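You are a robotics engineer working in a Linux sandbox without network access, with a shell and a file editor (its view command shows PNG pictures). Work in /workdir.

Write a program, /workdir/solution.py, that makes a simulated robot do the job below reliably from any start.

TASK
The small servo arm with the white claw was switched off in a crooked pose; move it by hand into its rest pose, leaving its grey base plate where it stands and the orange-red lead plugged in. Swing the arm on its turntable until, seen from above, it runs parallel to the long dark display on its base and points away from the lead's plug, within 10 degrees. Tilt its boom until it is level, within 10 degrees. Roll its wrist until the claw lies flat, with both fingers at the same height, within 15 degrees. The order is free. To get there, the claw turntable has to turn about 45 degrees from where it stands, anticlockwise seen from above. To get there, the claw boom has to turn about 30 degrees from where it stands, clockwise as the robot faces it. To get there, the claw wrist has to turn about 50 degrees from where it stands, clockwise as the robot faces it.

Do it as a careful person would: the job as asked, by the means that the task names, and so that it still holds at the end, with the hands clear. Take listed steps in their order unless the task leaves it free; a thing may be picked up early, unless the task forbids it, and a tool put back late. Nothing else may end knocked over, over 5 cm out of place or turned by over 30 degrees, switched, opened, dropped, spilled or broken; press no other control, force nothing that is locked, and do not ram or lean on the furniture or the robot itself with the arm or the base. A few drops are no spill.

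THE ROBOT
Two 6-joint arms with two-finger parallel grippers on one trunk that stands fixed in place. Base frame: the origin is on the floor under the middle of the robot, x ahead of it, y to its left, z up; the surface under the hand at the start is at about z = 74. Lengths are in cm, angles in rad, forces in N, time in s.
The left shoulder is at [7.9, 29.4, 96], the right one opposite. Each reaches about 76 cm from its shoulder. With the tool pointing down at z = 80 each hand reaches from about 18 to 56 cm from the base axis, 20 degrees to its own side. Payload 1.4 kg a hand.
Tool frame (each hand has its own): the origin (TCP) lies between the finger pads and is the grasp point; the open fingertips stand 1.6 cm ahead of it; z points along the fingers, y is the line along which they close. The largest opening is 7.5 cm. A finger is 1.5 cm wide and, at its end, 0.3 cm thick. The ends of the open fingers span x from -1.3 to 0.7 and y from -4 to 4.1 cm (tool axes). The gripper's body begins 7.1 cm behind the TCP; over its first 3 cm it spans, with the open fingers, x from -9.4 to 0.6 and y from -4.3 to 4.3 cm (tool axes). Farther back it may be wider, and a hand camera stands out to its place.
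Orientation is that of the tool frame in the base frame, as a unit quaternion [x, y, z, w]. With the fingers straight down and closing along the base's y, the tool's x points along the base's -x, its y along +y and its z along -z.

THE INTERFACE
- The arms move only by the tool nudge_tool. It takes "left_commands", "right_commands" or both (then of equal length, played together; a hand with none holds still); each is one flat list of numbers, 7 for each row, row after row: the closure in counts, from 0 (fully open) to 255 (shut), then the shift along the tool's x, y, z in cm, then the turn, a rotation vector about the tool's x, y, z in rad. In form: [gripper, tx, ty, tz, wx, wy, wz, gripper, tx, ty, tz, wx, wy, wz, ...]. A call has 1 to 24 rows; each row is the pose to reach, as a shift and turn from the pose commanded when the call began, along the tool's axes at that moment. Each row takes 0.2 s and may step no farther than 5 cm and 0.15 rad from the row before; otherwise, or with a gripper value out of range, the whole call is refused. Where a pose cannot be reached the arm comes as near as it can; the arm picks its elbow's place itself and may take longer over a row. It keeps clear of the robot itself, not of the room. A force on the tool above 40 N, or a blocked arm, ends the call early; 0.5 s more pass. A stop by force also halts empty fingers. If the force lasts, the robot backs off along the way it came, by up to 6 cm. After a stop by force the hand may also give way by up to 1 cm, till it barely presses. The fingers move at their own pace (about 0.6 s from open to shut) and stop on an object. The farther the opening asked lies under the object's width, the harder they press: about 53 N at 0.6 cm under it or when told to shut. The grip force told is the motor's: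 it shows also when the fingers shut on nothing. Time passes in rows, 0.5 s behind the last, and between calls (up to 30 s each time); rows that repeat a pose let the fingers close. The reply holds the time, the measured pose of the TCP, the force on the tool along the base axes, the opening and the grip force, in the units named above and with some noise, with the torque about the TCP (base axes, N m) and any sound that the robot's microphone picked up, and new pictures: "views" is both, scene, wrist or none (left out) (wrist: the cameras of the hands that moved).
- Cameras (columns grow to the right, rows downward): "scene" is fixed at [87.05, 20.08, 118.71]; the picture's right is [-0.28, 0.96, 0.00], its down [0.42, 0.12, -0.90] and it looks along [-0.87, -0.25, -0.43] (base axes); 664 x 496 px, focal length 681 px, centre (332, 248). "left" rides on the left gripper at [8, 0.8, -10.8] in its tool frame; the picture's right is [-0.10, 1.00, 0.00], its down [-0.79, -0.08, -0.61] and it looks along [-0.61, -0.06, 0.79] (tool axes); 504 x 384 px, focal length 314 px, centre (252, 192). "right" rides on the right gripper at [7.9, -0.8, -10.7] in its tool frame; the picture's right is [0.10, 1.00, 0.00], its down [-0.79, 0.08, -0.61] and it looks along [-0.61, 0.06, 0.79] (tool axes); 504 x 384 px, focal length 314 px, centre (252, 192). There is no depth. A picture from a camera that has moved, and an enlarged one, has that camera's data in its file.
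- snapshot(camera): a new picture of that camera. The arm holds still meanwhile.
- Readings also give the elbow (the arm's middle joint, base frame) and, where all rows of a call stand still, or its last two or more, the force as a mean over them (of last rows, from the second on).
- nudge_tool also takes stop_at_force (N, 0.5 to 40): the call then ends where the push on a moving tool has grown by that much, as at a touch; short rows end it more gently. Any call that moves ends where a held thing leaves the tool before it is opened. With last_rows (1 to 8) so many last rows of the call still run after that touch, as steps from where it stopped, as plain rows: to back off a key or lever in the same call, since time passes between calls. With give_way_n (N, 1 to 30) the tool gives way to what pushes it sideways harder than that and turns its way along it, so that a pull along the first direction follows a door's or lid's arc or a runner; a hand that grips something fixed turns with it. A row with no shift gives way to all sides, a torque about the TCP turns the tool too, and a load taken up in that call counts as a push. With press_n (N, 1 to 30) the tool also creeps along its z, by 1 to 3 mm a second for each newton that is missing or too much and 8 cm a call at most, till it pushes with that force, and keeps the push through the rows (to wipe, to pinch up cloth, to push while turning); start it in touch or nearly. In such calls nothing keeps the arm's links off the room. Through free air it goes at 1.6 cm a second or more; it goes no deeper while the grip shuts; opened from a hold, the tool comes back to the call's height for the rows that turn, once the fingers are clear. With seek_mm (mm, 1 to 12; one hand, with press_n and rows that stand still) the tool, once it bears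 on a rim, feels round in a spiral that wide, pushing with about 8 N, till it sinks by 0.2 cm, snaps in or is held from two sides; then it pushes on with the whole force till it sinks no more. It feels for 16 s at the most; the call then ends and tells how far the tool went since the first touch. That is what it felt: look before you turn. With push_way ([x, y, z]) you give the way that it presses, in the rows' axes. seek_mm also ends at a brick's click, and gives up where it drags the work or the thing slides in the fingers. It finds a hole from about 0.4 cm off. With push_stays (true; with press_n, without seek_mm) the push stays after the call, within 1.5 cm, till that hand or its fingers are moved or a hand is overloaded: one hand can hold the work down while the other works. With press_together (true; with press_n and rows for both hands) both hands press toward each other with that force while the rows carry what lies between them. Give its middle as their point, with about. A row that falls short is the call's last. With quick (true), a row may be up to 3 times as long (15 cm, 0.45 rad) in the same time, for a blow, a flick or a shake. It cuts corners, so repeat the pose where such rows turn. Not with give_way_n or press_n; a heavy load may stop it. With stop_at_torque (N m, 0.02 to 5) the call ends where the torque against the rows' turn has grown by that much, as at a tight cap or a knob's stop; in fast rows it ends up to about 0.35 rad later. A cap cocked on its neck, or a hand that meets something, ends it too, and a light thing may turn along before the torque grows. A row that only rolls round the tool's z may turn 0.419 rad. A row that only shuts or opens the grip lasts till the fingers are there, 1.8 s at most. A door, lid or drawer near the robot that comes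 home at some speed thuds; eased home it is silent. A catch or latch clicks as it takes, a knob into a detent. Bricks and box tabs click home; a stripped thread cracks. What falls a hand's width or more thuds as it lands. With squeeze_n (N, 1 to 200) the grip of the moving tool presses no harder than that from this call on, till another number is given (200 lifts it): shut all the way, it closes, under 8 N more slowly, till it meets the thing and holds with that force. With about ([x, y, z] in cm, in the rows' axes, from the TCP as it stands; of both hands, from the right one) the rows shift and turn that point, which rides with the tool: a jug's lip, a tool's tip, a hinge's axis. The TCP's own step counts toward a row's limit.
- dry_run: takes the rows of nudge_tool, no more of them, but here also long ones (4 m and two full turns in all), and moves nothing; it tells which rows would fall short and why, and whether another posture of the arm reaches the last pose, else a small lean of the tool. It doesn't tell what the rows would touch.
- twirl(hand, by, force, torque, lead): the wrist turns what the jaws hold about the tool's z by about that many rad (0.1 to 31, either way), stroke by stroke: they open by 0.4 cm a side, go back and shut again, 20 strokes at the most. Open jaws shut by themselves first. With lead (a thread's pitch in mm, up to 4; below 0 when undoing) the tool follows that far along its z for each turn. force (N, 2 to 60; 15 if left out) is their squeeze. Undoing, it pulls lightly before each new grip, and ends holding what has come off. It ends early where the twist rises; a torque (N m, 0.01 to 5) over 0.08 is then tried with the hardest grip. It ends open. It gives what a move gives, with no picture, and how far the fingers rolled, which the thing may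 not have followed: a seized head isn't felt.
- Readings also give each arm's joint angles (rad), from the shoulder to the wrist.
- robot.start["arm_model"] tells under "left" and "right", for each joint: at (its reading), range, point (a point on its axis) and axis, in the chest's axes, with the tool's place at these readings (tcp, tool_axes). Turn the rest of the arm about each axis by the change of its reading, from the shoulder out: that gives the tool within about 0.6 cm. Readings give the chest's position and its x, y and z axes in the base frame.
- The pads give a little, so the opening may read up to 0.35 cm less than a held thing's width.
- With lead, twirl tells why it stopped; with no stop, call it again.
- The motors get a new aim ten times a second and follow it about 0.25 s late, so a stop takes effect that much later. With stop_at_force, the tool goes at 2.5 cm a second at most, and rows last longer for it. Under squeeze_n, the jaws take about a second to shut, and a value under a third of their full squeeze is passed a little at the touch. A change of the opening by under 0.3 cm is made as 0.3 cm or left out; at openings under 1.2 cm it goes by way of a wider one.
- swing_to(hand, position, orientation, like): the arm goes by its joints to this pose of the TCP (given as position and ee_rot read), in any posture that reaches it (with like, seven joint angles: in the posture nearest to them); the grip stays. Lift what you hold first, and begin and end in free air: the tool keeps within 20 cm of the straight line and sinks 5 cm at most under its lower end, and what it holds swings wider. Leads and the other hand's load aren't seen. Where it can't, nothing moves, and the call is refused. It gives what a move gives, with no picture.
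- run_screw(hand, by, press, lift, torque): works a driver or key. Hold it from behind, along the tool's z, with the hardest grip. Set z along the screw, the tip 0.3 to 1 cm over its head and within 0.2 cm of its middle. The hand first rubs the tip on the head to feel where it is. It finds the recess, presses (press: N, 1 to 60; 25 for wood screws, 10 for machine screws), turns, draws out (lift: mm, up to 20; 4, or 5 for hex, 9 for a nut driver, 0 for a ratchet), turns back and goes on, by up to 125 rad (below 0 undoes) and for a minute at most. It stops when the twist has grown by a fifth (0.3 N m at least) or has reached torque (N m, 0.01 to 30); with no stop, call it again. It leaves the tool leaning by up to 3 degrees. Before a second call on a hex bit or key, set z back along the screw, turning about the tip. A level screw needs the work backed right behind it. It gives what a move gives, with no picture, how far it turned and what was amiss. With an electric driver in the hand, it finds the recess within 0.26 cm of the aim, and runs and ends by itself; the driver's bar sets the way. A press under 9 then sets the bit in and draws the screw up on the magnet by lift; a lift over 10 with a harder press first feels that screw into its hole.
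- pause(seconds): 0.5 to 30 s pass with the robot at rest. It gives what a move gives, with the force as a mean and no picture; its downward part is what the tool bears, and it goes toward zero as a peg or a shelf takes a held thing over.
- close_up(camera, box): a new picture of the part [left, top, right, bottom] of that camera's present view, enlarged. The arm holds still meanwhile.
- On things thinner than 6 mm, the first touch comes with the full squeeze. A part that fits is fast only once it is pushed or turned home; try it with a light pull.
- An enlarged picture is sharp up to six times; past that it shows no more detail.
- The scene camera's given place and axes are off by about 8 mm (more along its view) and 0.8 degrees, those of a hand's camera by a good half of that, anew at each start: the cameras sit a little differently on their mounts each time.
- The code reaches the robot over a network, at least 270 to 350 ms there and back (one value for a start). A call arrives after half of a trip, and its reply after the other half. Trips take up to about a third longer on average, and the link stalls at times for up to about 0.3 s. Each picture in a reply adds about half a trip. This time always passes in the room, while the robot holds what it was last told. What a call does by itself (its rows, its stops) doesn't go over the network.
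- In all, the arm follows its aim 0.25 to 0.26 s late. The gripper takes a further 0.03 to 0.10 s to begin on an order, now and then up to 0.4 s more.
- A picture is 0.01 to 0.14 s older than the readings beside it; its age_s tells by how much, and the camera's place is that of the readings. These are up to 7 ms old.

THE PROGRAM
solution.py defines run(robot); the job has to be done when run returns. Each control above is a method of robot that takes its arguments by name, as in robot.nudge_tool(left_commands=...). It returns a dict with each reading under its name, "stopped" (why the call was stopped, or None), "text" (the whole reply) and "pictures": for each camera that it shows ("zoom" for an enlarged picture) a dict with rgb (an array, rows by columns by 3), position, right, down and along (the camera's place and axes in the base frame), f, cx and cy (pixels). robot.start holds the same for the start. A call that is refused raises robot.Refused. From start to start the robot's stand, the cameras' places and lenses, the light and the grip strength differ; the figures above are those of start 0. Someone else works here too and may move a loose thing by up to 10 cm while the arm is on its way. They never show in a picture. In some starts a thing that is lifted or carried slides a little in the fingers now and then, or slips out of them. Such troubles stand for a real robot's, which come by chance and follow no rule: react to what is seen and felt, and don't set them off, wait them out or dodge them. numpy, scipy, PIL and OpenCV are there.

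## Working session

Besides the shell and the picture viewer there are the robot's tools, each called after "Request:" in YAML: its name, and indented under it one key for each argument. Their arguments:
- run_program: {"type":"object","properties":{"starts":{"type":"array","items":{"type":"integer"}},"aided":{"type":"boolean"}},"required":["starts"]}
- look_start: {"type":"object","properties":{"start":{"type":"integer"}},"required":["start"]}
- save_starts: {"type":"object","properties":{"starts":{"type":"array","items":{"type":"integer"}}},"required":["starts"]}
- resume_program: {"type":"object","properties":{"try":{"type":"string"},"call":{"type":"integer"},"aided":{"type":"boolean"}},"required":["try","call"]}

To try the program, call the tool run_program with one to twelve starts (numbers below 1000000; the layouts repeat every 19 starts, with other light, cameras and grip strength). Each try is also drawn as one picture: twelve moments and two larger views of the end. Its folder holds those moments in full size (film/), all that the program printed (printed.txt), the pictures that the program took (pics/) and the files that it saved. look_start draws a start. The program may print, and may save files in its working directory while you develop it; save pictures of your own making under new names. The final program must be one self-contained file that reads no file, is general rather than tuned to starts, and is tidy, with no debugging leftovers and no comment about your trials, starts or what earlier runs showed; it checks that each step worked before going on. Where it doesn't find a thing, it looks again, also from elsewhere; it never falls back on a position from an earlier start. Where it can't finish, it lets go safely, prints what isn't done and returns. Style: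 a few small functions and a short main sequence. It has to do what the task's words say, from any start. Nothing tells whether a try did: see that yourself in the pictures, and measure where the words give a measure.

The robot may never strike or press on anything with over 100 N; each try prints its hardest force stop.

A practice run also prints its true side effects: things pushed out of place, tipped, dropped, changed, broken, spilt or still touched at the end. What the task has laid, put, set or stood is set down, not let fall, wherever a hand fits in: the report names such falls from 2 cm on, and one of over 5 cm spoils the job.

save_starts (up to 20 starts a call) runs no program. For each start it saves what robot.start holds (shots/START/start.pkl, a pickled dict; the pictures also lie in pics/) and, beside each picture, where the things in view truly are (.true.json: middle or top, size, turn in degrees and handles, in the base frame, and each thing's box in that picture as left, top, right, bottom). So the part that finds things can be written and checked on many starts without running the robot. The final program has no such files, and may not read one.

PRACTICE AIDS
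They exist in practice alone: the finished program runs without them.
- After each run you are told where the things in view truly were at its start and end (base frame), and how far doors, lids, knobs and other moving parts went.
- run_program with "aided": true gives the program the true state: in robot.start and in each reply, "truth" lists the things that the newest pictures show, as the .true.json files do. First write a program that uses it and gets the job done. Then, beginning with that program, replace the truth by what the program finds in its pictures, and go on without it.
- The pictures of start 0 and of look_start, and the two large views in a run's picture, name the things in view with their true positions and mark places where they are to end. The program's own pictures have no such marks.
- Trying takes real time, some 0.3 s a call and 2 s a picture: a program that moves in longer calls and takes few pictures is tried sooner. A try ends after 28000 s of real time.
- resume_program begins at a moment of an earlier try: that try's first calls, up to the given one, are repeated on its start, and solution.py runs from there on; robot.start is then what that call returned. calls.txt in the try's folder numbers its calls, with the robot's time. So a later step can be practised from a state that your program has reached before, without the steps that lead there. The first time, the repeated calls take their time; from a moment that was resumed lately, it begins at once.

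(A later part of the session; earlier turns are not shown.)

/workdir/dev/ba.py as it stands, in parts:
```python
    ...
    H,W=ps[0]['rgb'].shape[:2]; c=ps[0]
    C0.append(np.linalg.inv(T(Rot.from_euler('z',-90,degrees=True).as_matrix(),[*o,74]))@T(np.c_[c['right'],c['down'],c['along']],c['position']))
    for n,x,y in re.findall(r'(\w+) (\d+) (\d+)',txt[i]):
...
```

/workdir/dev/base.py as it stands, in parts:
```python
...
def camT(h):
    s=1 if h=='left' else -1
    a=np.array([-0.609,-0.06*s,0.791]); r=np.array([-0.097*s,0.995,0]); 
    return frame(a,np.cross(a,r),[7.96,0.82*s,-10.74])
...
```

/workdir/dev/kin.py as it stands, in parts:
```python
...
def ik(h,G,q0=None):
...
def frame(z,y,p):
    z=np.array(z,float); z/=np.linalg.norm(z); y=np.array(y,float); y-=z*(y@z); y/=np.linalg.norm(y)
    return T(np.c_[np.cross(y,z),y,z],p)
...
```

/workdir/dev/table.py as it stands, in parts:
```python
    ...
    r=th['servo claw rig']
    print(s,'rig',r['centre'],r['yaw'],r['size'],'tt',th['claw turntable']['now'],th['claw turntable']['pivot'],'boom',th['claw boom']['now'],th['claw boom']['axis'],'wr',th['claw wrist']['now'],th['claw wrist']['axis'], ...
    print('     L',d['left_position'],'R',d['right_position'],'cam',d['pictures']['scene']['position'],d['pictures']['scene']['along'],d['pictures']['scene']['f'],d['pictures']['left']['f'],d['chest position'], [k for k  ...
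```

View /workdir/view/a.png

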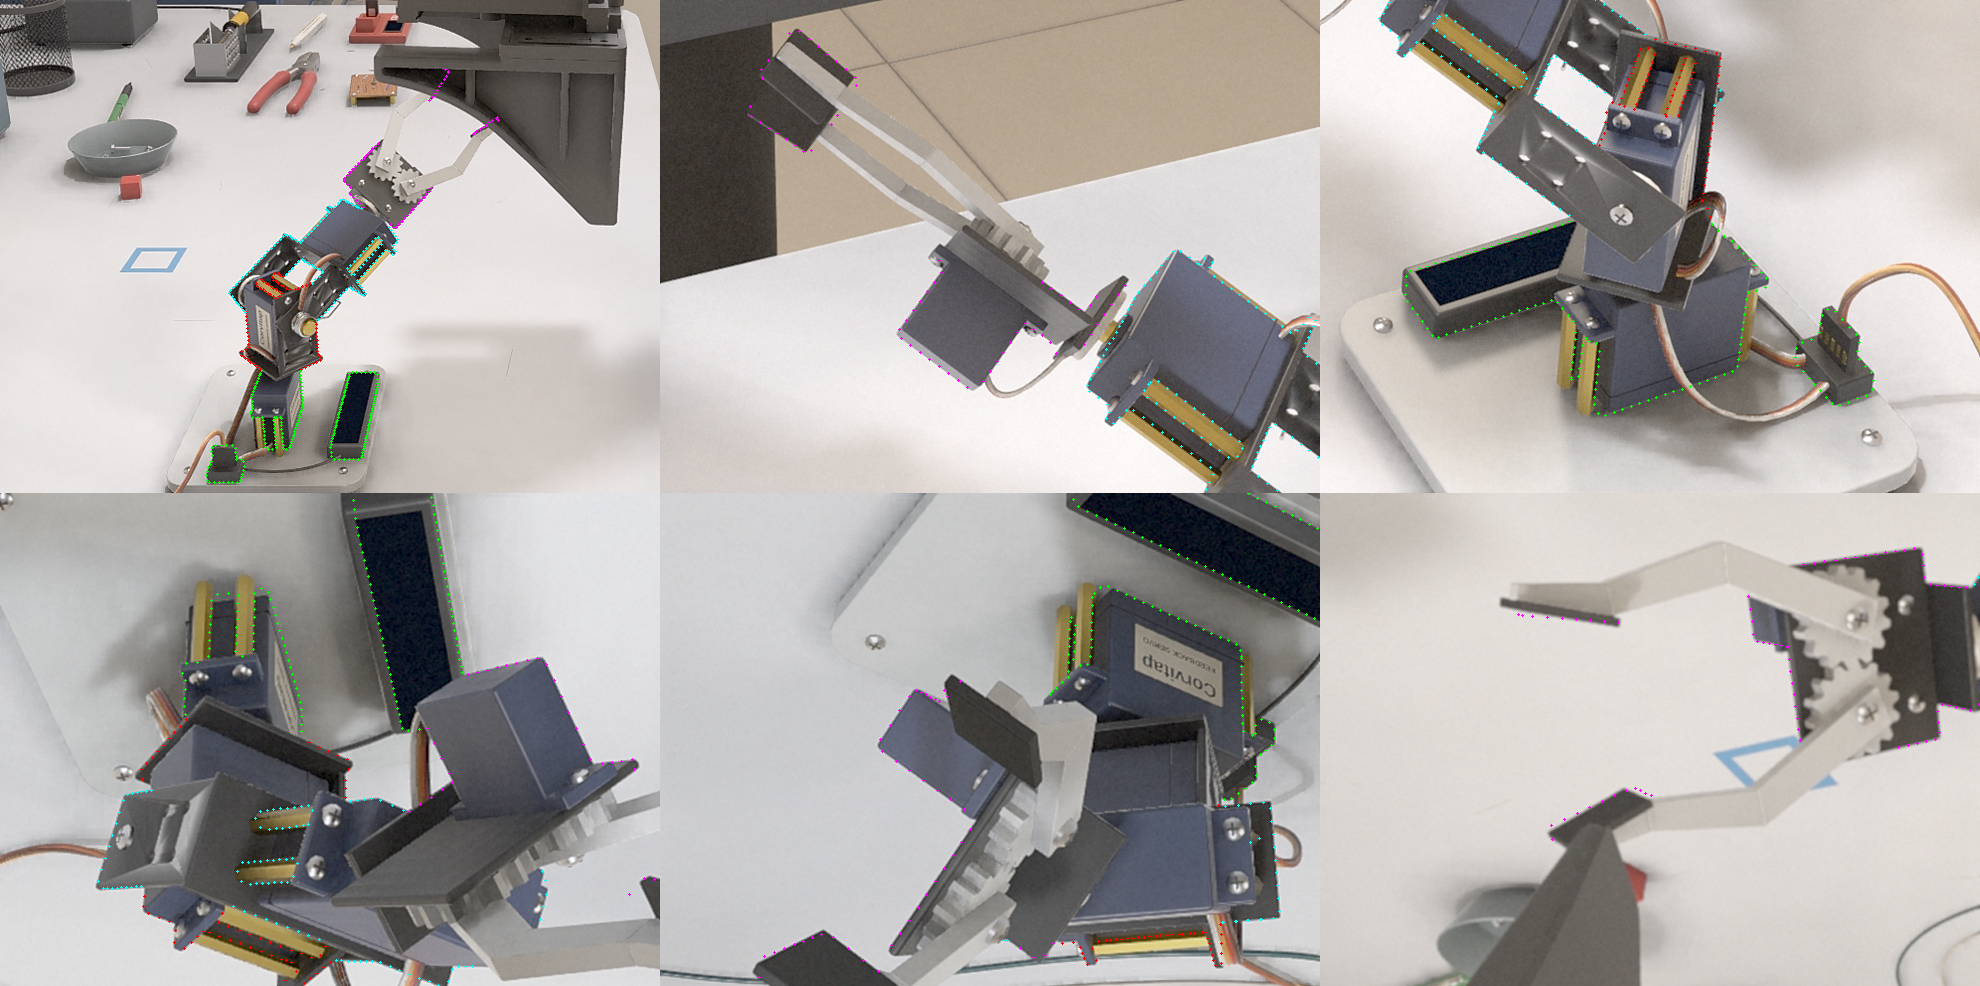

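```bash
cd /workdir/dev; cat > core.py <<'E'
import itertools

import cv2
import numpy as np
from numpy.linalg import inv, norm
from scipy.spatial.transform import Rotation

X, Y, Z = np.eye(3)
TABLE = 74.0
CROOKED = np.array([-45.0, 30.0, 50.0])
BOOM_HEIGHT = 8.6
MIDDLE = np.array([2.0, -2.0, 7.0])
DARK, BRIGHT, VAGUE = -1, 1, 0
BASE, TURNTABLE, BOOM, WRIST = range(4)
PARTS = [
    (BASE, (0.0, -4.27, 1.32), (7.24, 1.7, 0.85), 0, DARK),
    (BASE, (-1.0, 0.0, 2.74), (4.04, 1.92, 3.68), 0, DARK),
    (BASE, (-1.02, 0.0, 3.67), (5.36, 1.82, 0.22), 0, DARK),
    *[(BASE, (x, y, 2.23), (0.36, 0.36, 2.66), 0, BRIGHT) for x in (-3.43, 1.4) for y in (-0.52, 0.52)],
    (BASE, (-5.22, 2.1, 1.22), (1.15, 1.76, 0.64), 0, DARK),
    (BASE, (-5.22, 2.1, 2.15), (0.3, 1.2, 1.22), 0, DARK),
    (TURNTABLE, (0.0, -0.28, 5.35), (3.06, 3.84, 0.16), 0, DARK),
    (TURNTABLE, (0.0, -2.12, 7.85), (2.56, 0.16, 4.9), 0, DARK),
    (TURNTABLE, (0.0, -0.24, 7.52), (1.92, 3.6, 4.1), 0, DARK),
    (TURNTABLE, (0.0, 0.7, 9.9), (1.82, 0.22, 0.66), 0, DARK),
    *[(TURNTABLE, (x, -0.72, 10.0), (0.36, 2.64, 0.36), 0, BRIGHT) for x in (-0.52, 0.52)],
    *[(BOOM, (1.22, y, 0.0), (4.6, 0.16, 2.16), 0, DARK) for y in (-2.4, 2.4)],
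    (BOOM, (3.48, -0.7, 0.0), (0.16, 6.32, 2.34), 0, DARK),
    (BOOM, (5.38, -1.0, 0.0), (3.64, 4.04, 1.92), 0, DARK),
    (BOOM, (6.33, -1.0, 0.0), (0.22, 5.34, 1.8), 0, DARK),
    *[(BOOM, (4.9, y, z), (2.64, 0.36, 0.36), 0, BRIGHT) for y in (-3.42, 1.4) for z in (-0.52, 0.52)],
    (WRIST, (8.0, 0.0, 0.0), (0.16, 2.7, 1.96), 0, DARK),
    (WRIST, (9.94, 0.0, -0.57), (3.58, 4.32, 0.22), 0, DARK),
    (WRIST, (10.3, -1.02, -1.73), (2.24, 1.14, 2.1), 0, DARK),
    (WRIST, (10.6, 0.0, -0.26), (1.95, 4.0, 0.4), 0, VAGUE),
    *[(WRIST, (11.7, 1.78 * s, 0.15), (3.7, 0.7, 0.45), 25 * s, VAGUE) for s in (-1, 1)],
    *[(WRIST, (15.4, 2.3 * s, 0.15), (4.2, 0.5, 0.45), -2 * s, VAGUE) for s in (-1, 1)],
    *[(WRIST, (16.56, 2.0 * s, 0.17), (1.9, 0.22, 1.36), 12 * s, DARK) for s in (-1, 1)],
]


def pose(rotation=np.eye(3), place=(0, 0, 0)):
    matrix = np.eye(4)
    matrix[:3, :3], matrix[:3, 3] = rotation, place
    return matrix


def shift(place):
    return pose(place=place)


def turn(axis, degrees):
    return pose(Rotation.from_rotvec(axis * degrees, degrees=True).as_matrix())


def from_twist(twist):
    return shift(twist[:3]) @ turn(twist[3:], 1)


def to_twist(matrix):
    return np.r_[matrix[:3, 3], Rotation.from_matrix(matrix[:3, :3]).as_rotvec(degrees=True)]


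def rotate(matrix, vectors):
    return np.einsum("...ij,...j->...i", matrix[..., :3, :3], vectors)


def apply(matrix, points):
    return rotate(matrix, points) + matrix[..., :3, 3]


def link_frames(joints):
    turntable = turn(Z, joints[0])
    boom = turntable @ shift(BOOM_HEIGHT * Z) @ turn(-Y, joints[1])
    return np.array([np.eye(4), turntable, boom, boom @ turn(X, joints[2])])


def camera_pose(picture):
    axes = np.column_stack([picture[name] for name in ("right", "down", "along")])
    return pose(Rotation.from_matrix(axes).as_matrix(), picture["position"])


def project(picture, points):
    return points[..., :2] / points[..., 2:] * picture["f"] + [picture["cx"] - 0.5, picture["cy"] - 0.5]


LINK = np.array([part[0] for part in PARTS])
PLACE = np.array([shift(part[1]) @ turn(Z, part[3]) for part in PARTS])
HALF = np.array([part[2] for part in PARTS]) / 2
TONE = np.array([part[4] for part in PARTS])


def edge_samples(spacing=0.25):
    rows = []
    for link, place, half in zip(LINK, PLACE, HALF):
        for axis, sides in itertools.product(range(3), itertools.product((-1.0, 1.0), repeat=2)):
            count = int(2 * half[axis] / spacing)
            for step in range(count):
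                corner = np.insert(sides, axis, (2 * step + 1) / count - 1)
                rows.append((link, apply(place, corner * half), place[:3, axis]))
    return [np.array(column) for column in zip(*rows)]


EDGE_LINK, EDGE_POINT, EDGE_WAY = edge_samples()


def cast(boxes, rays):
    back = inv(boxes)
    way = back[:, :3, :3].transpose(1, 0, 2) @ rays.T + 1e-12
    eye, half = back[:, :3, 3].T[..., None], HALF.T[..., None]
    low, high = (-half - eye) / way, (half - eye) / way
    enter, leave = np.minimum(low, high).max(0), np.maximum(low, high).min(0)
    enter[enter > leave] = np.inf
    depth = enter.min(0)
    return np.where(np.isinf(depth), BRIGHT, TONE[enter.argmin(0)]), depth


def outline(view, joints, gap):
    frames = view @ link_frames(joints)
    boxes = frames[LINK] @ PLACE
    points = apply(frames[EDGE_LINK], EDGE_POINT)
    across = np.cross(points, rotate(frames[EDGE_LINK], EDGE_WAY))
    index = np.flatnonzero((cast(boxes, points)[1] > 0.997) & (norm(across, axis=1) > 0.3 * norm(points, axis=1)))
    points, across = points[index], across[index] / norm(across[index], axis=1, keepdims=True)
    tones = np.array([cast(boxes, points + step * across)[0] for step in (gap, 0.01, -0.01, -gap)])
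    contrast = tones[:2].sum(0) - tones[2:].sum(0)
    keep = abs(contrast) == 4
    normals = across[keep, :2] * contrast[keep, None]
    return index[keep], normals / norm(normals, axis=1, keepdims=True)


def edge_pixels(picture, view, joints, index):
    return project(picture, apply((view @ link_frames(joints))[EDGE_LINK[index]], EDGE_POINT[index]))


def pixels_per_cm(picture, view):
    return picture["f"] / apply(view, MIDDLE)[2]


def grey_of(picture):
    return picture["rgb"][..., :2].mean(2).astype(np.float32)


def find_edges(grey, pixels, normals, reach):
    steps = np.linspace(-2.5, 2.5, 21) * reach
    at = (pixels[:, None] + steps[:, None] * normals[:, None]).astype(np.float32)
    smooth = cv2.GaussianBlur(grey, (0, 0), max(0.6, reach / 5))
    level = cv2.remap(smooth, at[..., 0], at[..., 1], cv2.INTER_LINEAR, borderValue=np.nan)
    rise = (level[:, 2:] - level[:, :-2]) / (level[:, 2:] + level[:, :-2] + 60)
    votes = np.maximum(np.nan_to_num(rise), 0) ** 2 * np.exp(-0.5 * (steps[1:-1] / reach) ** 2)
    total = votes.sum(1)
    return votes @ steps[1:-1] / (total + 1e-9), total / (total + 0.01), np.isfinite(rise[:, 9])


def slide(picture, view, joints, reach):
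    """Shift the view across the picture by up to reach cm to where the outline suits it best."""
    scale = 3.0 / pixels_per_cm(picture, view)
    small = cv2.GaussianBlur(cv2.resize(grey_of(picture), None, fx=scale, fy=scale, interpolation=cv2.INTER_AREA), (0, 0), 0.8)
    slope = np.dstack(np.gradient(small)[::-1]) / (small[..., None] + 30)
    index, normals = outline(view, joints, 0.3)
    pixels = np.round((edge_pixels(picture, view, joints, index) + 0.5) * scale - 0.5).astype(int)
    span = int(3.0 * reach)
    slope = np.pad(np.nan_to_num(slope), ((2 * span, 2 * span), (2 * span, 2 * span), (0, 0)))
    score = np.zeros((2 * span + 1, 2 * span + 1))
    for (column, row), normal in zip(pixels + span, normals):
        window = slope[max(row, 0):row + 2 * span + 1, max(column, 0):column + 2 * span + 1]
        if window.shape[:2] == score.shape and min(row, column) >= 0:
            score += np.clip(window @ normal, -0.1, 0.2) - 0.5 * np.minimum(abs(window @ [-normal[1], normal[0]]), 0.2)
    row, column = np.unravel_index(score.argmax(), score.shape)
    middle = apply(view, MIDDLE)
    moved = middle + np.array([column - span, row - span, 0]) / 3.0
    swing = Rotation.align_vectors([moved], [middle])[0]
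    return pose(swing.as_matrix()) @ view, score.max() / len(index)


def fit(pictures, views, joints, joint_spread):
    def nudged(state, i):
        return views[i] @ shift(MIDDLE) @ from_twist(state[3 + 6 * i:9 + 6 * i]) @ shift(-MIDDLE), joints + state[:3]

    state = np.zeros(3 + 6 * len(views))
    prior = np.diag(1 / np.r_[np.full(3, joint_spread), np.tile([2.0, 2.0, 2.0, 4.0, 4.0, 4.0], len(views))] ** 2)
    greys = [grey_of(picture) for picture in pictures]
    for reach in (0.6, 0.45, 0.33, 0.25, 0.18, 0.13, 0.1):
        outlines = [outline(*nudged(state, i), max(reach / 2, 0.1)) for i in range(len(views))]
        for _ in range(3):
            weight_sum, pull, matches = prior.copy(), -prior @ state, []
            for i, (picture, (index, normals)) in enumerate(zip(pictures, outlines)):
                scale = pixels_per_cm(picture, views[i])
                pixels = edge_pixels(picture, *nudged(state, i), index)
                offset, weight, seen = find_edges(greys[i], pixels, normals, max(reach * scale, 1.5))
                offset /= scale
                weight = weight / (1 + (2 * offset / reach) ** 2) ** 2
                slopes = np.zeros((len(index), len(state)))
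                for k in (0, 1, 2, *range(3 + 6 * i, 9 + 6 * i)):
                    moved = edge_pixels(picture, *nudged(state + 1e-3 * np.eye(len(state))[k], i), index)
                    slopes[:, k] = ((moved - pixels) * normals).sum(1) / (1e-3 * scale)
                weight_sum += slopes.T @ (slopes * weight[:, None]) / (2 * reach) ** 2
                pull += slopes.T @ (weight * offset) / (2 * reach) ** 2
                matches.append((EDGE_LINK[index][seen], (weight > 0.25)[seen]))
            state += np.linalg.solve(weight_sum, pull)
    spread = np.sqrt(np.diag(inv(weight_sum)))[:3]
    return [nudged(state, i)[0] for i in range(len(views))], joints + state[:3], spread, matches


def search(picture, joints):
    """Look for the servo arm anywhere on the table."""
    red, green, blue = cv2.GaussianBlur(picture["rgb"].astype(np.float32), (0, 0), 1).transpose(2, 0, 1)
    red, blue = red * np.percentile(green, 85) / np.percentile(red, 85), blue * np.percentile(green, 85) / np.percentile(blue, 85)
    brass = (blue < 0.6 * green) & (green > 0.65 * red) & (green > 40)
    navy = (blue > 1.2 * green + 3) & (green < 110)
    size = picture["f"] / 681 * 22
    heat = np.minimum(*[cv2.GaussianBlur(mask.astype(np.float32), (0, 0), size) for mask in (brass, navy)])
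    camera, guesses = camera_pose(picture), []
    for _ in range(3):
        row, column = np.unravel_index(heat.argmax(), heat.shape)
        cv2.circle(heat, (int(column), int(row)), int(4 * size), 0, -1)
        ray = rotate(camera, np.array([column - picture["cx"], row - picture["cy"], picture["f"]]))
        spot = camera[:3, 3] + ray * (TABLE + 10 - camera[2, 3]) / ray[2]
        if ray[2] >= 0 or norm(spot[:2]) > 80:
            continue
        for yaw in range(0, 360, 15):
            view = inv(camera) @ shift(spot) @ turn(Z, yaw) @ shift(-MIDDLE - 3 * Z)
            view, _ = slide(picture, view, joints, 8)
            guesses.append(slide(picture, stand_on_table(camera, view), joints, 1.5))
    return sorted(guesses, key=lambda guess: -guess[1])


def stand_on_table(camera, view):
    """The nearest view in which the base stands upright on the table and the middle stays on its ray."""
    rig = camera @ view
    ray = apply(rig, MIDDLE) - camera[:3, 3]
    middle = camera[:3, 3] + ray * (TABLE + MIDDLE[2] - camera[2, 3]) / ray[2]
    return inv(camera) @ shift(middle) @ turn(Z, np.degrees(np.arctan2(rig[1, 0], rig[0, 0]))) @ shift(-MIDDLE)
E
cat > viz.py <<'E'
import cv2,numpy as np,pickle,json,os,time,sys
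np.set_printoptions(precision=2,suppress=True,linewidth=170)
def draw(C,pic,view,q,sc=1.0,gap=.1):
    im=(255*(pic['rgb'][...,::-1]/255.)**.7).astype(np.uint8); im=cv2.resize(im,None,fx=sc,fy=sc,interpolation=cv2.INTER_CUBIC)
    idx,n=C.outline(view,q,gap); uv=C.edge_pixels(pic,view,q,idx)
    for (u,v),l in zip((uv+.5)*sc,C.EDGE_LINK[idx]): cv2.circle(im,(int(u),int(v)),1 if C.pixels_per_cm(pic,view)*sc>20 else 0,[(0,255,0),(0,0,255),(255,255,0),(255,0,255)][l],-1)
    return im
def mont(ims,cols,f):
    h=max(i.shape[0] for i in ims); w=max(i.shape[1] for i in ims); ims=[cv2.copyMakeBorder(i,0,h-i.shape[0],0,w-i.shape[1],0) for i in ims]
    while len(ims)%cols: ims.append(ims[0]*0)
    cv2.imwrite(f,np.vstack([np.hstack(ims[i:i+cols]) for i in range(0,len(ims),cols)]))
def true_start(s):
    th={t['name']:t for t in json.load(open(f'/workdir/shots/{s}/pics/000_scene.true.json'))['things']}
    return np.array(th['claw turntable']['pivot'][:2]+[74.])
E
cat > t_scene.py <<'E'
from viz import *
import core as C
for s in sorted(int(x) for x in os.listdir('../shots')):
    d=pickle.load(open(f'../shots/{s}/start.pkl','rb')); pic=d['pictures']['scene']; t=time.time()
    g=C.search(pic,C.CROOKED); t1=time.time()-t; cam=C.camera_pose(pic)
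    yaw=lambda v:np.degrees(np.arctan2((cam@v)[1,0],(cam@v)[0,0]))
    v,q,sp,m=C.fit([pic],[g[0][0]],C.CROOKED,5)
    rig=cam@v[0]; e=C.to_twist(C.shift(-true_start(s))@rig@C.turn(C.Z,90))
    print(s,[(round(yaw(a)),round(float(b),3)) for a,b in g[:3]],'err',e,'q',q,sp,'match',np.array([m[0][1][m[0][0]==l].mean() for l in range(4)]),round(t1,1),round(time.time()-t-t1,1))
E
export OMP_NUM_THREADS=1; python3 t_scene.py 2>&1 | grep -v -i warn | cut -c1-220
```

```text
0 [(-93, 0.101), (-89, 0.086), (-87, 0.078)] err [-1.16 -0.33 -0.6   0.27  0.96 -1.98] q [-43.74  31.16  50.63] [1.25 1.27 1.88] match [0.38 0.63 0.79 0.51] 2.9 0.1
1 [(-89, 0.126), (-104, 0.062), (-73, 0.046)] err [-0.4  -0.02 -0.28  0.17 -0.39  0.09] q [-45.58  30.61  49.44] [1.09 0.85 3.24] match [0.56 0.65 0.6  0.58] 1.0 0.1
2 [(-89, 0.081), (-93, 0.078), (-90, 0.074)] err [ 1.05  0.5  -0.91 -0.14 -0.52  0.65] q [-45.71  30.18  50.55] [1.26 0.98 1.45] match [0.57 0.62 0.76 0.76] 2.8 0.1
3 [(-91, 0.094), (-90, 0.092), (-86, 0.085)] err [-0.53 -0.38  0.86  1.04  0.17 -0.76] q [-44.28  30.63  49.39] [1.36 0.96 1.71] match [0.51 0.59 0.53 0.45] 2.9 0.1
4 [(-88, 0.051), (-79, 0.045), (-94, 0.041)] err [-0.03 -0.53 -0.1   0.04 -0.07  1.38] q [-46.    30.34  49.47] [1.47 0.84 2.33] match [0.62 0.79 0.65 0.34] 2.8 0.1
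5 [(-91, 0.062), (-87, 0.061), (-92, 0.055)] err [ 0.88 -0.42 -0.99  0.21  0.31  0.1 ] q [-44.97  30.38  49.91] [1.2  0.98 1.58] match [0.56 0.68 0.74 0.76] 2.8 0.1
6 [(-89, 0.078), (-93, 0.077), (-90, 0.075)] err [ 1.03 -0.01 -0.26  0.1  -0.33  0.23] q [-45.56  30.85  50.22] [1.17 1.04 2.01] match [0.49 0.58 0.67 0.54] 2.9 0.1
7 [(-89, 0.061), (-93, 0.055), (-77, 0.043)] err [0.66 0.28 0.34 0.58 0.33 0.83] q [-45.69  30.4   50.28] [1.38 0.88 1.82] match [0.5  0.88 0.65 0.54] 2.9 0.1
8 [(-78, 0.045), (-88, 0.036), (-73, 0.034)] err [ 0.63 -0.56 -0.07 -1.34  0.58  9.66] q [-48.3   29.1   48.45] [2.92 1.34 2.96] match [0.25 0.53 0.34 0.12] 2.8 0.1
9 [(-73, 0.039), (-70, 0.036), (-88, 0.033)] err [ 0.75 -0.54  0.06 -0.15  2.18 16.18] q [-45.4   29.22  50.37] [2.8  1.82 4.09] match [0.19 0.23 0.12 0.08] 2.9 0.1
10 [(-87, 0.085), (-91, 0.073), (-89, 0.072)] err [ 0.37 -1.15 -0.18 -0.72  0.13  1.52] q [-43.44  28.72  51.27] [1.26 1.   2.62] match [0.44 0.73 0.33 0.2 ] 2.9 0.1
11 [(-93, 0.08), (-88, 0.077), (-89, 0.071)] err [-0.71 -0.53 -2.05 -0.03 -0.06 -0.04] q [-44.66  29.89  50.39] [1.28 1.08 1.5 ] match [0.43 0.72 0.74 0.77] 2.5 0.1
12 [(-89, 0.067), (-92, 0.061), (-86, 0.06)] err [-1.38 -0.04 -1.16  0.08  0.12  0.49] q [-45.34  30.56  50.14] [1.22 0.97 1.77] match [0.59 0.72 0.65 0.69] 2.4 0.1
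13 [(-86, 0.066), (-89, 0.065), (-92, 0.055)] err [-0.77  0.41  0.24  0.15  0.04  1.29] q [-43.77  29.34  50.38] [1.39 1.   3.14] match [0.47 0.68 0.36 0.12] 2.5 0.1
14 [(-80, 0.054), (-89, 0.05), (-73, 0.042)] err [-0.91  0.7  -0.16  0.02  0.67  7.12] q [-48.81  29.04  49.66] [2.39 1.08 4.17] match [0.38 0.77 0.42 0.19] 2.6 0.1
15 [(-89, 0.05), (-76, 0.04), (-73, 0.039)] err [0.99 1.1  0.19 1.1  0.4  0.28] q [-45.95  30.39  50.25] [1.19 0.88 1.32] match [0.71 0.75 0.66 0.57] 2.5 0.1
16 [(-91, 0.071), (-88, 0.071), (-78, 0.053)] err [-0.98 -0.37 -0.69 -0.13 -0.5  -0.04] q [-44.62  30.83  50.28] [1.45 1.1  2.08] match [0.35 0.75 0.68 0.55] 2.5 0.1
17 [(-95, 0.041), (-89, 0.039), (-80, 0.036)] err [ 0.51  1.16 -0.5   0.45 -1.02 -1.53] q [-44.06  30.6   48.99] [1.46 0.94 2.26] match [0.53 0.8  0.62 0.23] 2.5 0.1
18 [(-86, 0.066), (-90, 0.056), (-92, 0.044)] err [ 0.08 -0.06  0.3  -0.08  0.12  1.44] q [-44.59  29.51  50.11] [1.43 1.07 3.71] match [0.56 0.71 0.43 0.08] 2.5 0.1
19 [(-95, 0.055), (-89, 0.052), (-80, 0.05)] err [-1.51 -0.08  0.46 -0.    0.5  -2.85] q [-42.15  30.91  50.11] [1.4  1.21 1.62] match [0.28 0.9  0.64 0.48] 2.6 0.1
20 [(-92, 0.055), (-89, 0.046), (-92, 0.041)] err [ 0.   -0.36 -1.14 -0.85 -0.19  0.37] q [-45.01  30.52  50.17] [1.31 0.94 1.61] match [0.61 0.69 0.63 0.57] 2.5 0.1
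21 [(-91, 0.107), (-91, 0.105), (-86, 0.095)] err [-1.34  0.54 -0.66 -0.33 -0.11 -0.12] q [-45.59  30.17  48.27] [1.09 0.69 1.55] match [0.59 0.61 0.56 0.7 ] 2.7 0.1
38 [(-89, 0.065), (-92, 0.061), (-94, 0.06)] err [ 0.01 -1.24 -0.02 -0.86  0.36  0.7 ] q [-45.18  30.45  50.38] [1.11 0.93 1.69] match [0.51 0.66 0.7  0.57] 2.5 0.1
39 [(-88, 0.073), (-90, 0.073), (-94, 0.061)] err [-1.18  0.39  1.14  0.55  0.54 -0.09] q [-44.73  30.56  49.56] [1.27 0.87 2.07] match [0.55 0.68 0.5  0.29] 2.6 0.1
40 [(-166, 0.036), (165, 0.036), (-150, 0.032)] err [ -0.06   3.76   1.07   0.67   0.21 -75.33] q [-45.14  31.08  49.92] [2.4  2.06 4.54] match [0.08 0.11 0.1  0.09] 0.9 0.1
1000 [(-86, 0.047), (-88, 0.044), (-79, 0.043)] err [ 1.27 -0.45 -0.5  -0.65 -0.04  1.44] q [-45.58  30.06  50.21] [1.71 0.95 3.74] match [0.83 0.79 0.46 0.19] 2.6 0.1
1001 [(-91, 0.084), (-90, 0.084), (-86, 0.083)] err [ 0.24 -1.19 -0.71  0.32 -0.64  1.16] q [-44.63  31.49  48.91] [1.27 0.82 1.81] match [0.49 0.65 0.55 0.49] 2.7 0.1
1002 [(-106, 0.045), (-90, 0.024), (136, 0.021)] err [  1.18  -1.63  -0.01  -0.32  -0.81 -13.13] q [-42.1   30.22  49.9 ] [2.26 1.45 4.84] match [0.15 0.33 0.25 0.06] 0.8 0.1
1003 [(-86, 0.058), (-92, 0.055), (-77, 0.046)] err [ 0.78 -0.99  0.19  0.11 -0.05  2.35] q [-43.16  28.74  50.83] [1.51 0.99 1.99] match [0.56 0.68 0.23 0.19] 2.7 0.1
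50000 [(-88, 0.112), (-103, 0.07), (-73, 0.049)] err [ 0.13 -0.59 -1.06  0.02 -1.16  0.14] q [-45.54  30.6   50.22] [1.09 0.88 3.14] match [0.56 0.71 0.66 0.61] 1.0 0.1
50001 [(-93, 0.082), (-89, 0.082), (-85, 0.074)] err [-0.88 -0.44 -0.42  0.06  0.59 -0.77] q [-44.33  30.83  50.64] [1.2  1.08 1.96] match [0.42 0.7  0.72 0.54] 2.8 0.1
50002 [(-91, 0.099), (-91, 0.096), (-86, 0.089)] err [-1.29 -0.12 -0.4  -0.58  0.26  0.37] q [-45.31  30.93  48.42] [1.1  0.78 1.74] match [0.61 0.62 0.62 0.57] 2.8 0.1
999990 [(-90, 0.097), (-88, 0.086), (-94, 0.078)] err [-0.93 -0.21  0.29  0.01  0.77 -0.37] q [-44.16  31.36  49.59] [1.14 0.89 1.57] match [0.44 0.66 0.49 0.68] 2.8 0.1
999991 [(-94, 0.106), (-90, 0.1), (-87, 0.098)] err [-1.37  0.2  -0.17 -0.46 -0.16 -1.57] q [-45.15  30.24  48.58] [1.12 0.65 1.53] match [0.51 0.53 0.51 0.82] 2.9 0.1
999992 [(-91, 0.055), (-106, 0.039), (151, 0.034)] err [ 1.17  0.73  0.25 -0.38  0.33  0.85] q [-45.09  30.15  50.01] [1.11 0.86 3.19] match [0.61 0.8  0.67 0.75] 1.0 0.1
```

```bash
cd /workdir/dev; cat > t_tips.py <<'E'
from viz import *
import core as C
from base import camT
def tips(pic):
    g=cv2.GaussianBlur(pic['rgb'].astype(np.float32).mean(2),(0,0),0.7); out=[]
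    for x0,x1 in ((110,230),(280,400)):
        w=g[90:230,x0:x1]; lo=np.percentile(w,8); hi=np.percentile(w,70)
        m=(w<(lo+hi)/2).astype(np.uint8); n,lab,st,_=cv2.connectedComponentsWithStats(m)
        k=1+st[1:,4].argmax(); ys,xs=np.nonzero(lab==k); top=ys.min(); sel=ys<top+5
        out.append([xs[sel].mean()+x0,top+90-.5])
    return np.array(out)
for h in ('right','left'):
    A=[]
    for s in sorted(int(x) for x in os.listdir('../shots')):
        pic=pickle.load(open(f'../shots/{s}/start.pkl','rb'))['pictures'][h]; A.append(tips(pic).ravel())
    A=np.array(A); print(h); 
    ok=(np.abs(A[:,2]-A[:,0]-np.median(A[:,2]-A[:,0]))<18)&(np.abs(A[:,3]-A[:,1]-np.median(A[:,3]-A[:,1]))<8)
    print(ok.sum(),A[ok].mean(0),A[ok].std(0),np.median(A[ok],0), (A[ok,2]-A[ok,0]).mean(),(A[ok,2]-A[ok,0]).std())
    for x in (-1.3,-1,-.3,.7):
        print(x,C.project(pic,C.apply(np.linalg.inv(camT(h)),np.array([[x,-3.9,1.6],[x,3.9,1.6]]))).ravel())
s,out=pickle.load(open('../runs/005_start3/views.pkl','rb'))
mont([cv2.resize(out[1][2][2]['pictures']['zoom']['rgb'][...,::-1],None,fx=1.3,fy=1.3),cv2.resize(out[6][1]['pictures']['right']['rgb'][...,::-1],None,fx=1.3,fy=1.3),cv2.resize(cv2.imread('../shots/8/pics/000_scene.png')[100:240,20:300],None,fx=2.5,fy=2.5)],3,'../view/a.png')
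E
python3 t_tips.py
```

```text
right
24 [166.43 146.08 341.44 160.21] [ 7.43  7.31 10.39  7.29] [165.98 148.5  339.01 162.5 ] 175.00634446894682 8.55753221523108
-1.3 [169.55 181.24 327.33 193.52]
-1 [169.16 176.18 328.81 188.76]
-0.3 [168.22 163.89 332.42 177.21]
0.7 [166.78 145.04 337.94 159.53]
left
16 [168.36 163.38 340.39 147.94] [6.08 5.01 7.66 5.02] [169.37 163.5  342.19 146.5 ] 172.0348269207676 8.569179516434492
-1.3 [175.67 193.52 333.45 181.24]
-1 [174.19 188.76 333.84 176.18]
-0.3 [170.58 177.21 334.78 163.89]
0.7 [165.06 159.53 336.22 145.04]
```

View /workdir/view/a.png

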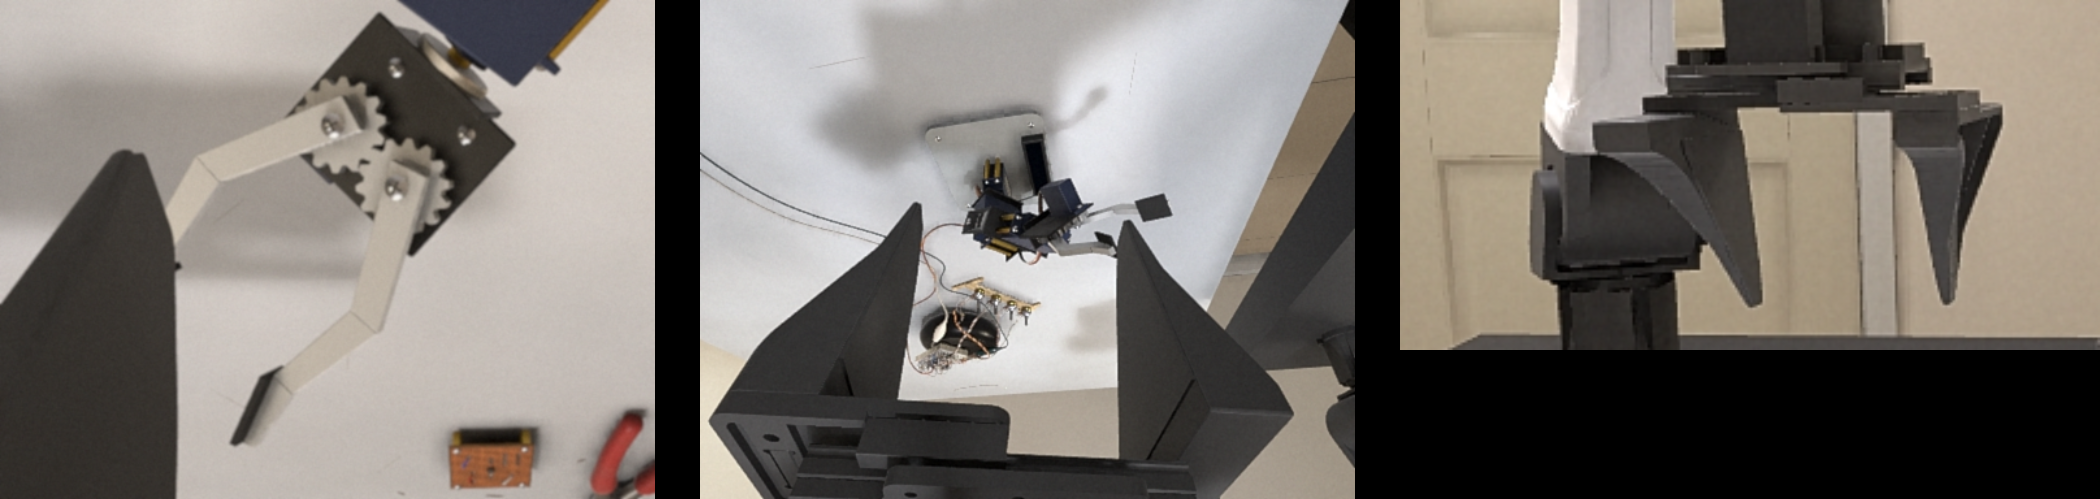

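```bash
cd /workdir/dev; cat > t_reach.py <<'E'
from kin import *
import core as C
def grip(a,flip=False):
    G=C.shift([9.4,0,-.57])@frame([-np.cos(np.radians(a)),0,-np.sin(np.radians(a))],[0,-1,0],[0,0,0])
    return G@C.turn(C.Z,180) if flip else G
print(grip(55)[:3])
for h,flip in (('right',False),('left',False),('left',True)):
 for a in ((35,45,55,65,75) if h=='right' else (75,100,120)):
  s=''
  for o in ((45,5),(50,0),(50,5),(57,8),(55,-6),(39,0),(42,13),(48,-9)):
    rig=C.shift([*o,74])@C.turn(C.Z,-90); ms=[]; q=None
    for t,back in ((1,9),(1,0),(.5,0),(0,0),(0,8)):
        G=rig@C.link_frames(C.CROOKED*t)[3]@grip(a,flip)@C.shift([0,0,-back])
        q,e,m=ik(h,G,q); ms.append(m if e<.05 else -e)
    s+=f' {o}:{min(ms):5.2f}@{np.argmin(ms)}'
  print(h,flip,a,s)
rig=C.shift([50,5,74])@C.turn(C.Z,-90)
for t in (1,.5,0): print(ik('right',rig@C.link_frames(C.CROOKED*t)[3]@grip(55))[0])
E
OMP_NUM_THREADS=1 python3 t_reach.py
```

```text
[[ 0.82  0.   -0.57  9.4 ]
 [ 0.   -1.    0.    0.  ]
 [-0.57  0.   -0.82 -0.57]]
right False 35  (45, 5): 0.60@4 (50, 0): 0.58@4 (50, 5): 0.60@4 (57, 8): 0.59@4 (55, -6): 0.21@4 (39, 0): 0.54@2 (42, 13): 0.69@4 (48, -9): 0.24@4
right False 45  (45, 5): 0.70@0 (50, 0): 0.60@4 (50, 5): 0.70@4 (57, 8): 0.37@4 (55, -6): 0.25@4 (39, 0): 0.68@2 (42, 13): 0.40@0 (48, -9): 0.40@4
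right False 55  (45, 5): 0.34@0 (50, 0): 0.52@4 (50, 5): 0.37@0 (57, 8):-3.24@2 (55, -6): 0.23@4 (39, 0): 0.41@0 (42, 13):-0.93@0 (48, -9): 0.44@4
right False 65  (45, 5):-0.82@0 (50, 0): 0.17@0 (50, 5):-1.13@0 (57, 8):-4.04@0 (55, -6): 0.16@4 (39, 0): 0.11@0 (42, 13):-4.49@0 (48, -9): 0.43@4
right False 75  (45, 5):-4.26@0 (50, 0):-2.28@0 (50, 5):-4.58@0 (57, 8):-7.39@0 (55, -6):-0.24@0 (39, 0):-2.18@0 (42, 13):-7.96@0 (48, -9): 0.19@0
left False 75  (45, 5):-5.64@4 (50, 0):-8.47@4 (50, 5):-6.20@4 (57, 8):-7.34@4 (55, -6):-12.70@4 (39, 0):-7.87@4 (42, 13):-3.26@4 (48, -9):-12.38@4
left False 100  (45, 5):-2.14@3 (50, 0):-2.87@4 (50, 5):-1.23@3 (57, 8):-2.75@4 (55, -6):-7.26@4 (39, 0):-4.85@3 (42, 13):-0.12@3 (48, -9):-6.85@4
left False 120  (45, 5):-1.45@3 (50, 0):-2.10@3 (50, 5):-0.63@3 (57, 8): 0.08@3 (55, -6):-4.88@3 (39, 0):-4.20@3 (42, 13): 0.06@3 (48, -9):-5.16@3
left True 75  (45, 5):-6.52@4 (50, 0):-10.83@4 (50, 5):-8.49@4 (57, 8):-10.23@4 (55, -6):-15.58@4 (39, 0):-6.93@4 (42, 13):-2.13@4 (48, -9):-14.53@4
left True 100  (45, 5):-0.59@4 (50, 0):-4.85@4 (50, 5):-2.96@4 (57, 8):-5.46@4 (55, -6):-9.51@4 (39, 0):-0.13@4 (42, 13): 0.34@0 (48, -9):-7.81@4
left True 120  (45, 5): 0.26@0 (50, 0):-0.57@3 (50, 5): 0.24@0 (57, 8):-1.99@4 (55, -6):-5.31@3 (39, 0): 0.43@0 (42, 13):-2.04@0 (48, -9):-3.20@3
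[ 0.9   0.87  0.    1.22  0.84  2.28 -0.45]
[ 0.68  0.6   0.    1.66  0.37  1.7  -0.72]
[ 0.42  0.87  0.    1.26  0.74  1.02 -1.07]
```

```bash
cd /workdir/dev; cat > hand.py <<'E'
from core import *
import pickle
np.set_printoptions(precision=2,suppress=True,linewidth=170)
def facing(z,y,place):
    z=np.array(z,float)/norm(z); y=np.array(y,float)-z*(np.dot(y,z)); y/=norm(y)
    return pose(np.c_[np.cross(y,z),y,z],place)
def between(a,b,step=3.0,angle=7.0):
    tw=to_twist(inv(a)@b); n=int(max(norm(tw[:3])/step,norm(tw[3:])/angle))+1
    return [a@from_twist(tw*k/n) for k in range(1,n+1)]
def tips(pic):
    g=cv2.GaussianBlur(grey_of(pic),(0,0),0.7); out=[]
    for x0,x1 in ((110,230),(280,400)):
        w=g[90:230,x0:x1]; lo=np.percentile(w,8); hi=np.percentile(w,70)
        m=(w<(lo+hi)/2).astype(np.uint8); n,lab,st,_=cv2.connectedComponentsWithStats(m)
        k=1+st[1:,4].argmax(); ys,xs=np.nonzero(lab==k); top=ys.min(); sel=ys<top+5
        out.append([xs[sel].mean()+x0,top+90-.5])
    return np.array(out)
LOG=[]
class Hand:
    def __init__(s,robot,side):
        s.robot,s.side,s.last,s.closure=robot,side,robot.start,0
        s.aim=s.read(); s.mount=inv(s.aim)@camera_pose(robot.start['pictures'][side]); s.offset=np.eye(4)
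    def read(s):
        return pose(Rotation.from_quat(s.last[s.side+'_ee_rot']).as_matrix(),s.last[s.side+'_position'])
    def follow(s,poses,**kw):
        for i in range(0,len(poses),24):
            rows=[]
            for P in poses[i:i+24]:
                t=to_twist(inv(s.aim)@P); rows+=[s.closure,*t[:3],*np.radians(t[3:])]
            s.last=s.robot.nudge_tool(**{s.side+'_commands':[float(x) for x in rows]},**kw)
            s.aim=P; LOG.append((s.side,s.aim,s.last))
            if s.last['stopped']:
                print('STOPPED',s.last['stopped']); s.aim=s.read(); break
        return s.last
    def move(s,G,hold=1,step=3.,angle=7.,**kw):
        return s.follow(between(s.aim,G,step,angle)+[G]*hold,**kw)
    def lag(s):
        P=s.read(); return np.r_[P[:3,3]-s.aim[:3,3],Rotation.from_matrix(P[:3,:3]@s.aim[:3,:3].T).as_rotvec(degrees=True)]
    def calibrate(s,pic):
        from scipy.optimize import least_squares
        uv=tips(pic); P=np.array([[.62,-3.95,1.6],[.62,3.95,1.6]])
        r=least_squares(lambda d:(project(pic,apply(inv(shift(d)@s.mount),P))-uv).ravel(),np.zeros(3))
        s.mount=shift(r.x)@s.mount; print('tips',uv.ravel(),'mount',r.x,'res',r.fun)
    def true(s):
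        return s.read()@s.offset
    def look(s,rig,joints,pic=None,reach=3,spread=5):
        pic=pic or s.last['pictures'][s.side]
        view=inv(s.true()@s.mount)@rig
        if reach: view,sc=slide(pic,view,joints,reach)
        v,q,sp,m=fit([pic],[view],joints,spread)
        s.offset=inv(s.read())@rig@inv(v[0])@inv(s.mount)
        print('  look q',q,sp,'match',np.array([m[0][1][m[0][0]==l].mean() if (m[0][0]==l).any() else 0 for l in range(4)]),'offset',to_twist(s.offset))
        LOG.append(('fit',pic,v[0],q))
        return q
    def goto(s,G,**kw):
        return s.move(G@inv(s.offset),**kw)
def truth(r): return {t['name']:t for t in r['truth']}
def show(r,side='right'):
    th=truth(r)
    g=lambda n,k: th.get(n,{}).get(k)
    print('  TRUE',[g('claw '+n,'now') for n in ('turntable','boom','wrist','thumb')],g('servo claw rig','centre'),g('servo claw rig','yaw'),g('servo claw rig','tilt'),'F',r.get(side+'_mean force',r[side+'_wrist_force']),'M',r[side+'_moment'],'w',r[side+'_width'],r[side+'_finger_force'],[l for l in r['text'].split('\n') if 'sound' in l or 'short' in l])
def grip_pose(a,tip=(8.85,0,-1.25)):
    return facing([-np.cos(np.radians(a)),0,-np.sin(np.radians(a))],[0,-1,0],tip)@shift([.2,0,-1.6])
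E
cat > ../solution.py <<'E'
import sys; sys.path.insert(0,'/workdir/dev')
from hand import *
def run(robot):
    try: main(robot)
    finally: pickle.dump(LOG,open('log.pkl','wb'))
def main(robot):
    th=truth(robot.start); rig=shift(th['claw turntable']['pivot'][:2]+[74])@turn(Z,-90)
    L,R=Hand(robot,'left'),Hand(robot,'right')
    for H,sg in ((L,1),(R,-1)):
        H.move(facing([.4,0,-1],[0,1,0],[*H.aim[:2,3],102]),hold=0)
        r=H.move(facing([.4,0,-1],[0,1,0],[30,26*sg,100]),views='wrist'); print(H.lag()); H.calibrate(r['pictures'][H.side])
    q=CROOKED; G=lambda q,back=0: rig@link_frames(q)[3]@grip_pose(52)@shift([0,0,-back])
    print(robot.dry_run(right_commands=[0,0,0,-15,0,0,0,0,-60,0,0,0,0,0]))
    for back in (14,8,4,2):
        r=R.goto(G(q,back),views='wrist'); print(back,'lag',R.lag()); R.look(rig,q,reach=4 if back>10 else 1.5); print('  at',to_twist(inv(G(q,back))@R.true()))
    r=R.goto(G(q),views='both',step=1); R.look(rig,q,reach=0); print('  at',to_twist(inv(G(q))@R.true())); show(r)
    R.closure=255; r=R.follow([R.aim]*6,squeeze_n=15,views='both'); show(r)
    for t in np.linspace(1,0,6)[1:]:
        r=R.follow([G(q*u)@inv(R.offset) for u in np.linspace(t+.2,t,6)[1:]]+[G(q*t)@inv(R.offset)]*2,views='both'); print(t,q*t,R.lag()); show(r)
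    R.closure=0; r=R.follow([R.aim]*4,views='both'); show(r)
    r=R.goto(G(q*0,8),views='both'); show(r); R.look(rig,q*0)
E
```

```text
(no output)
```

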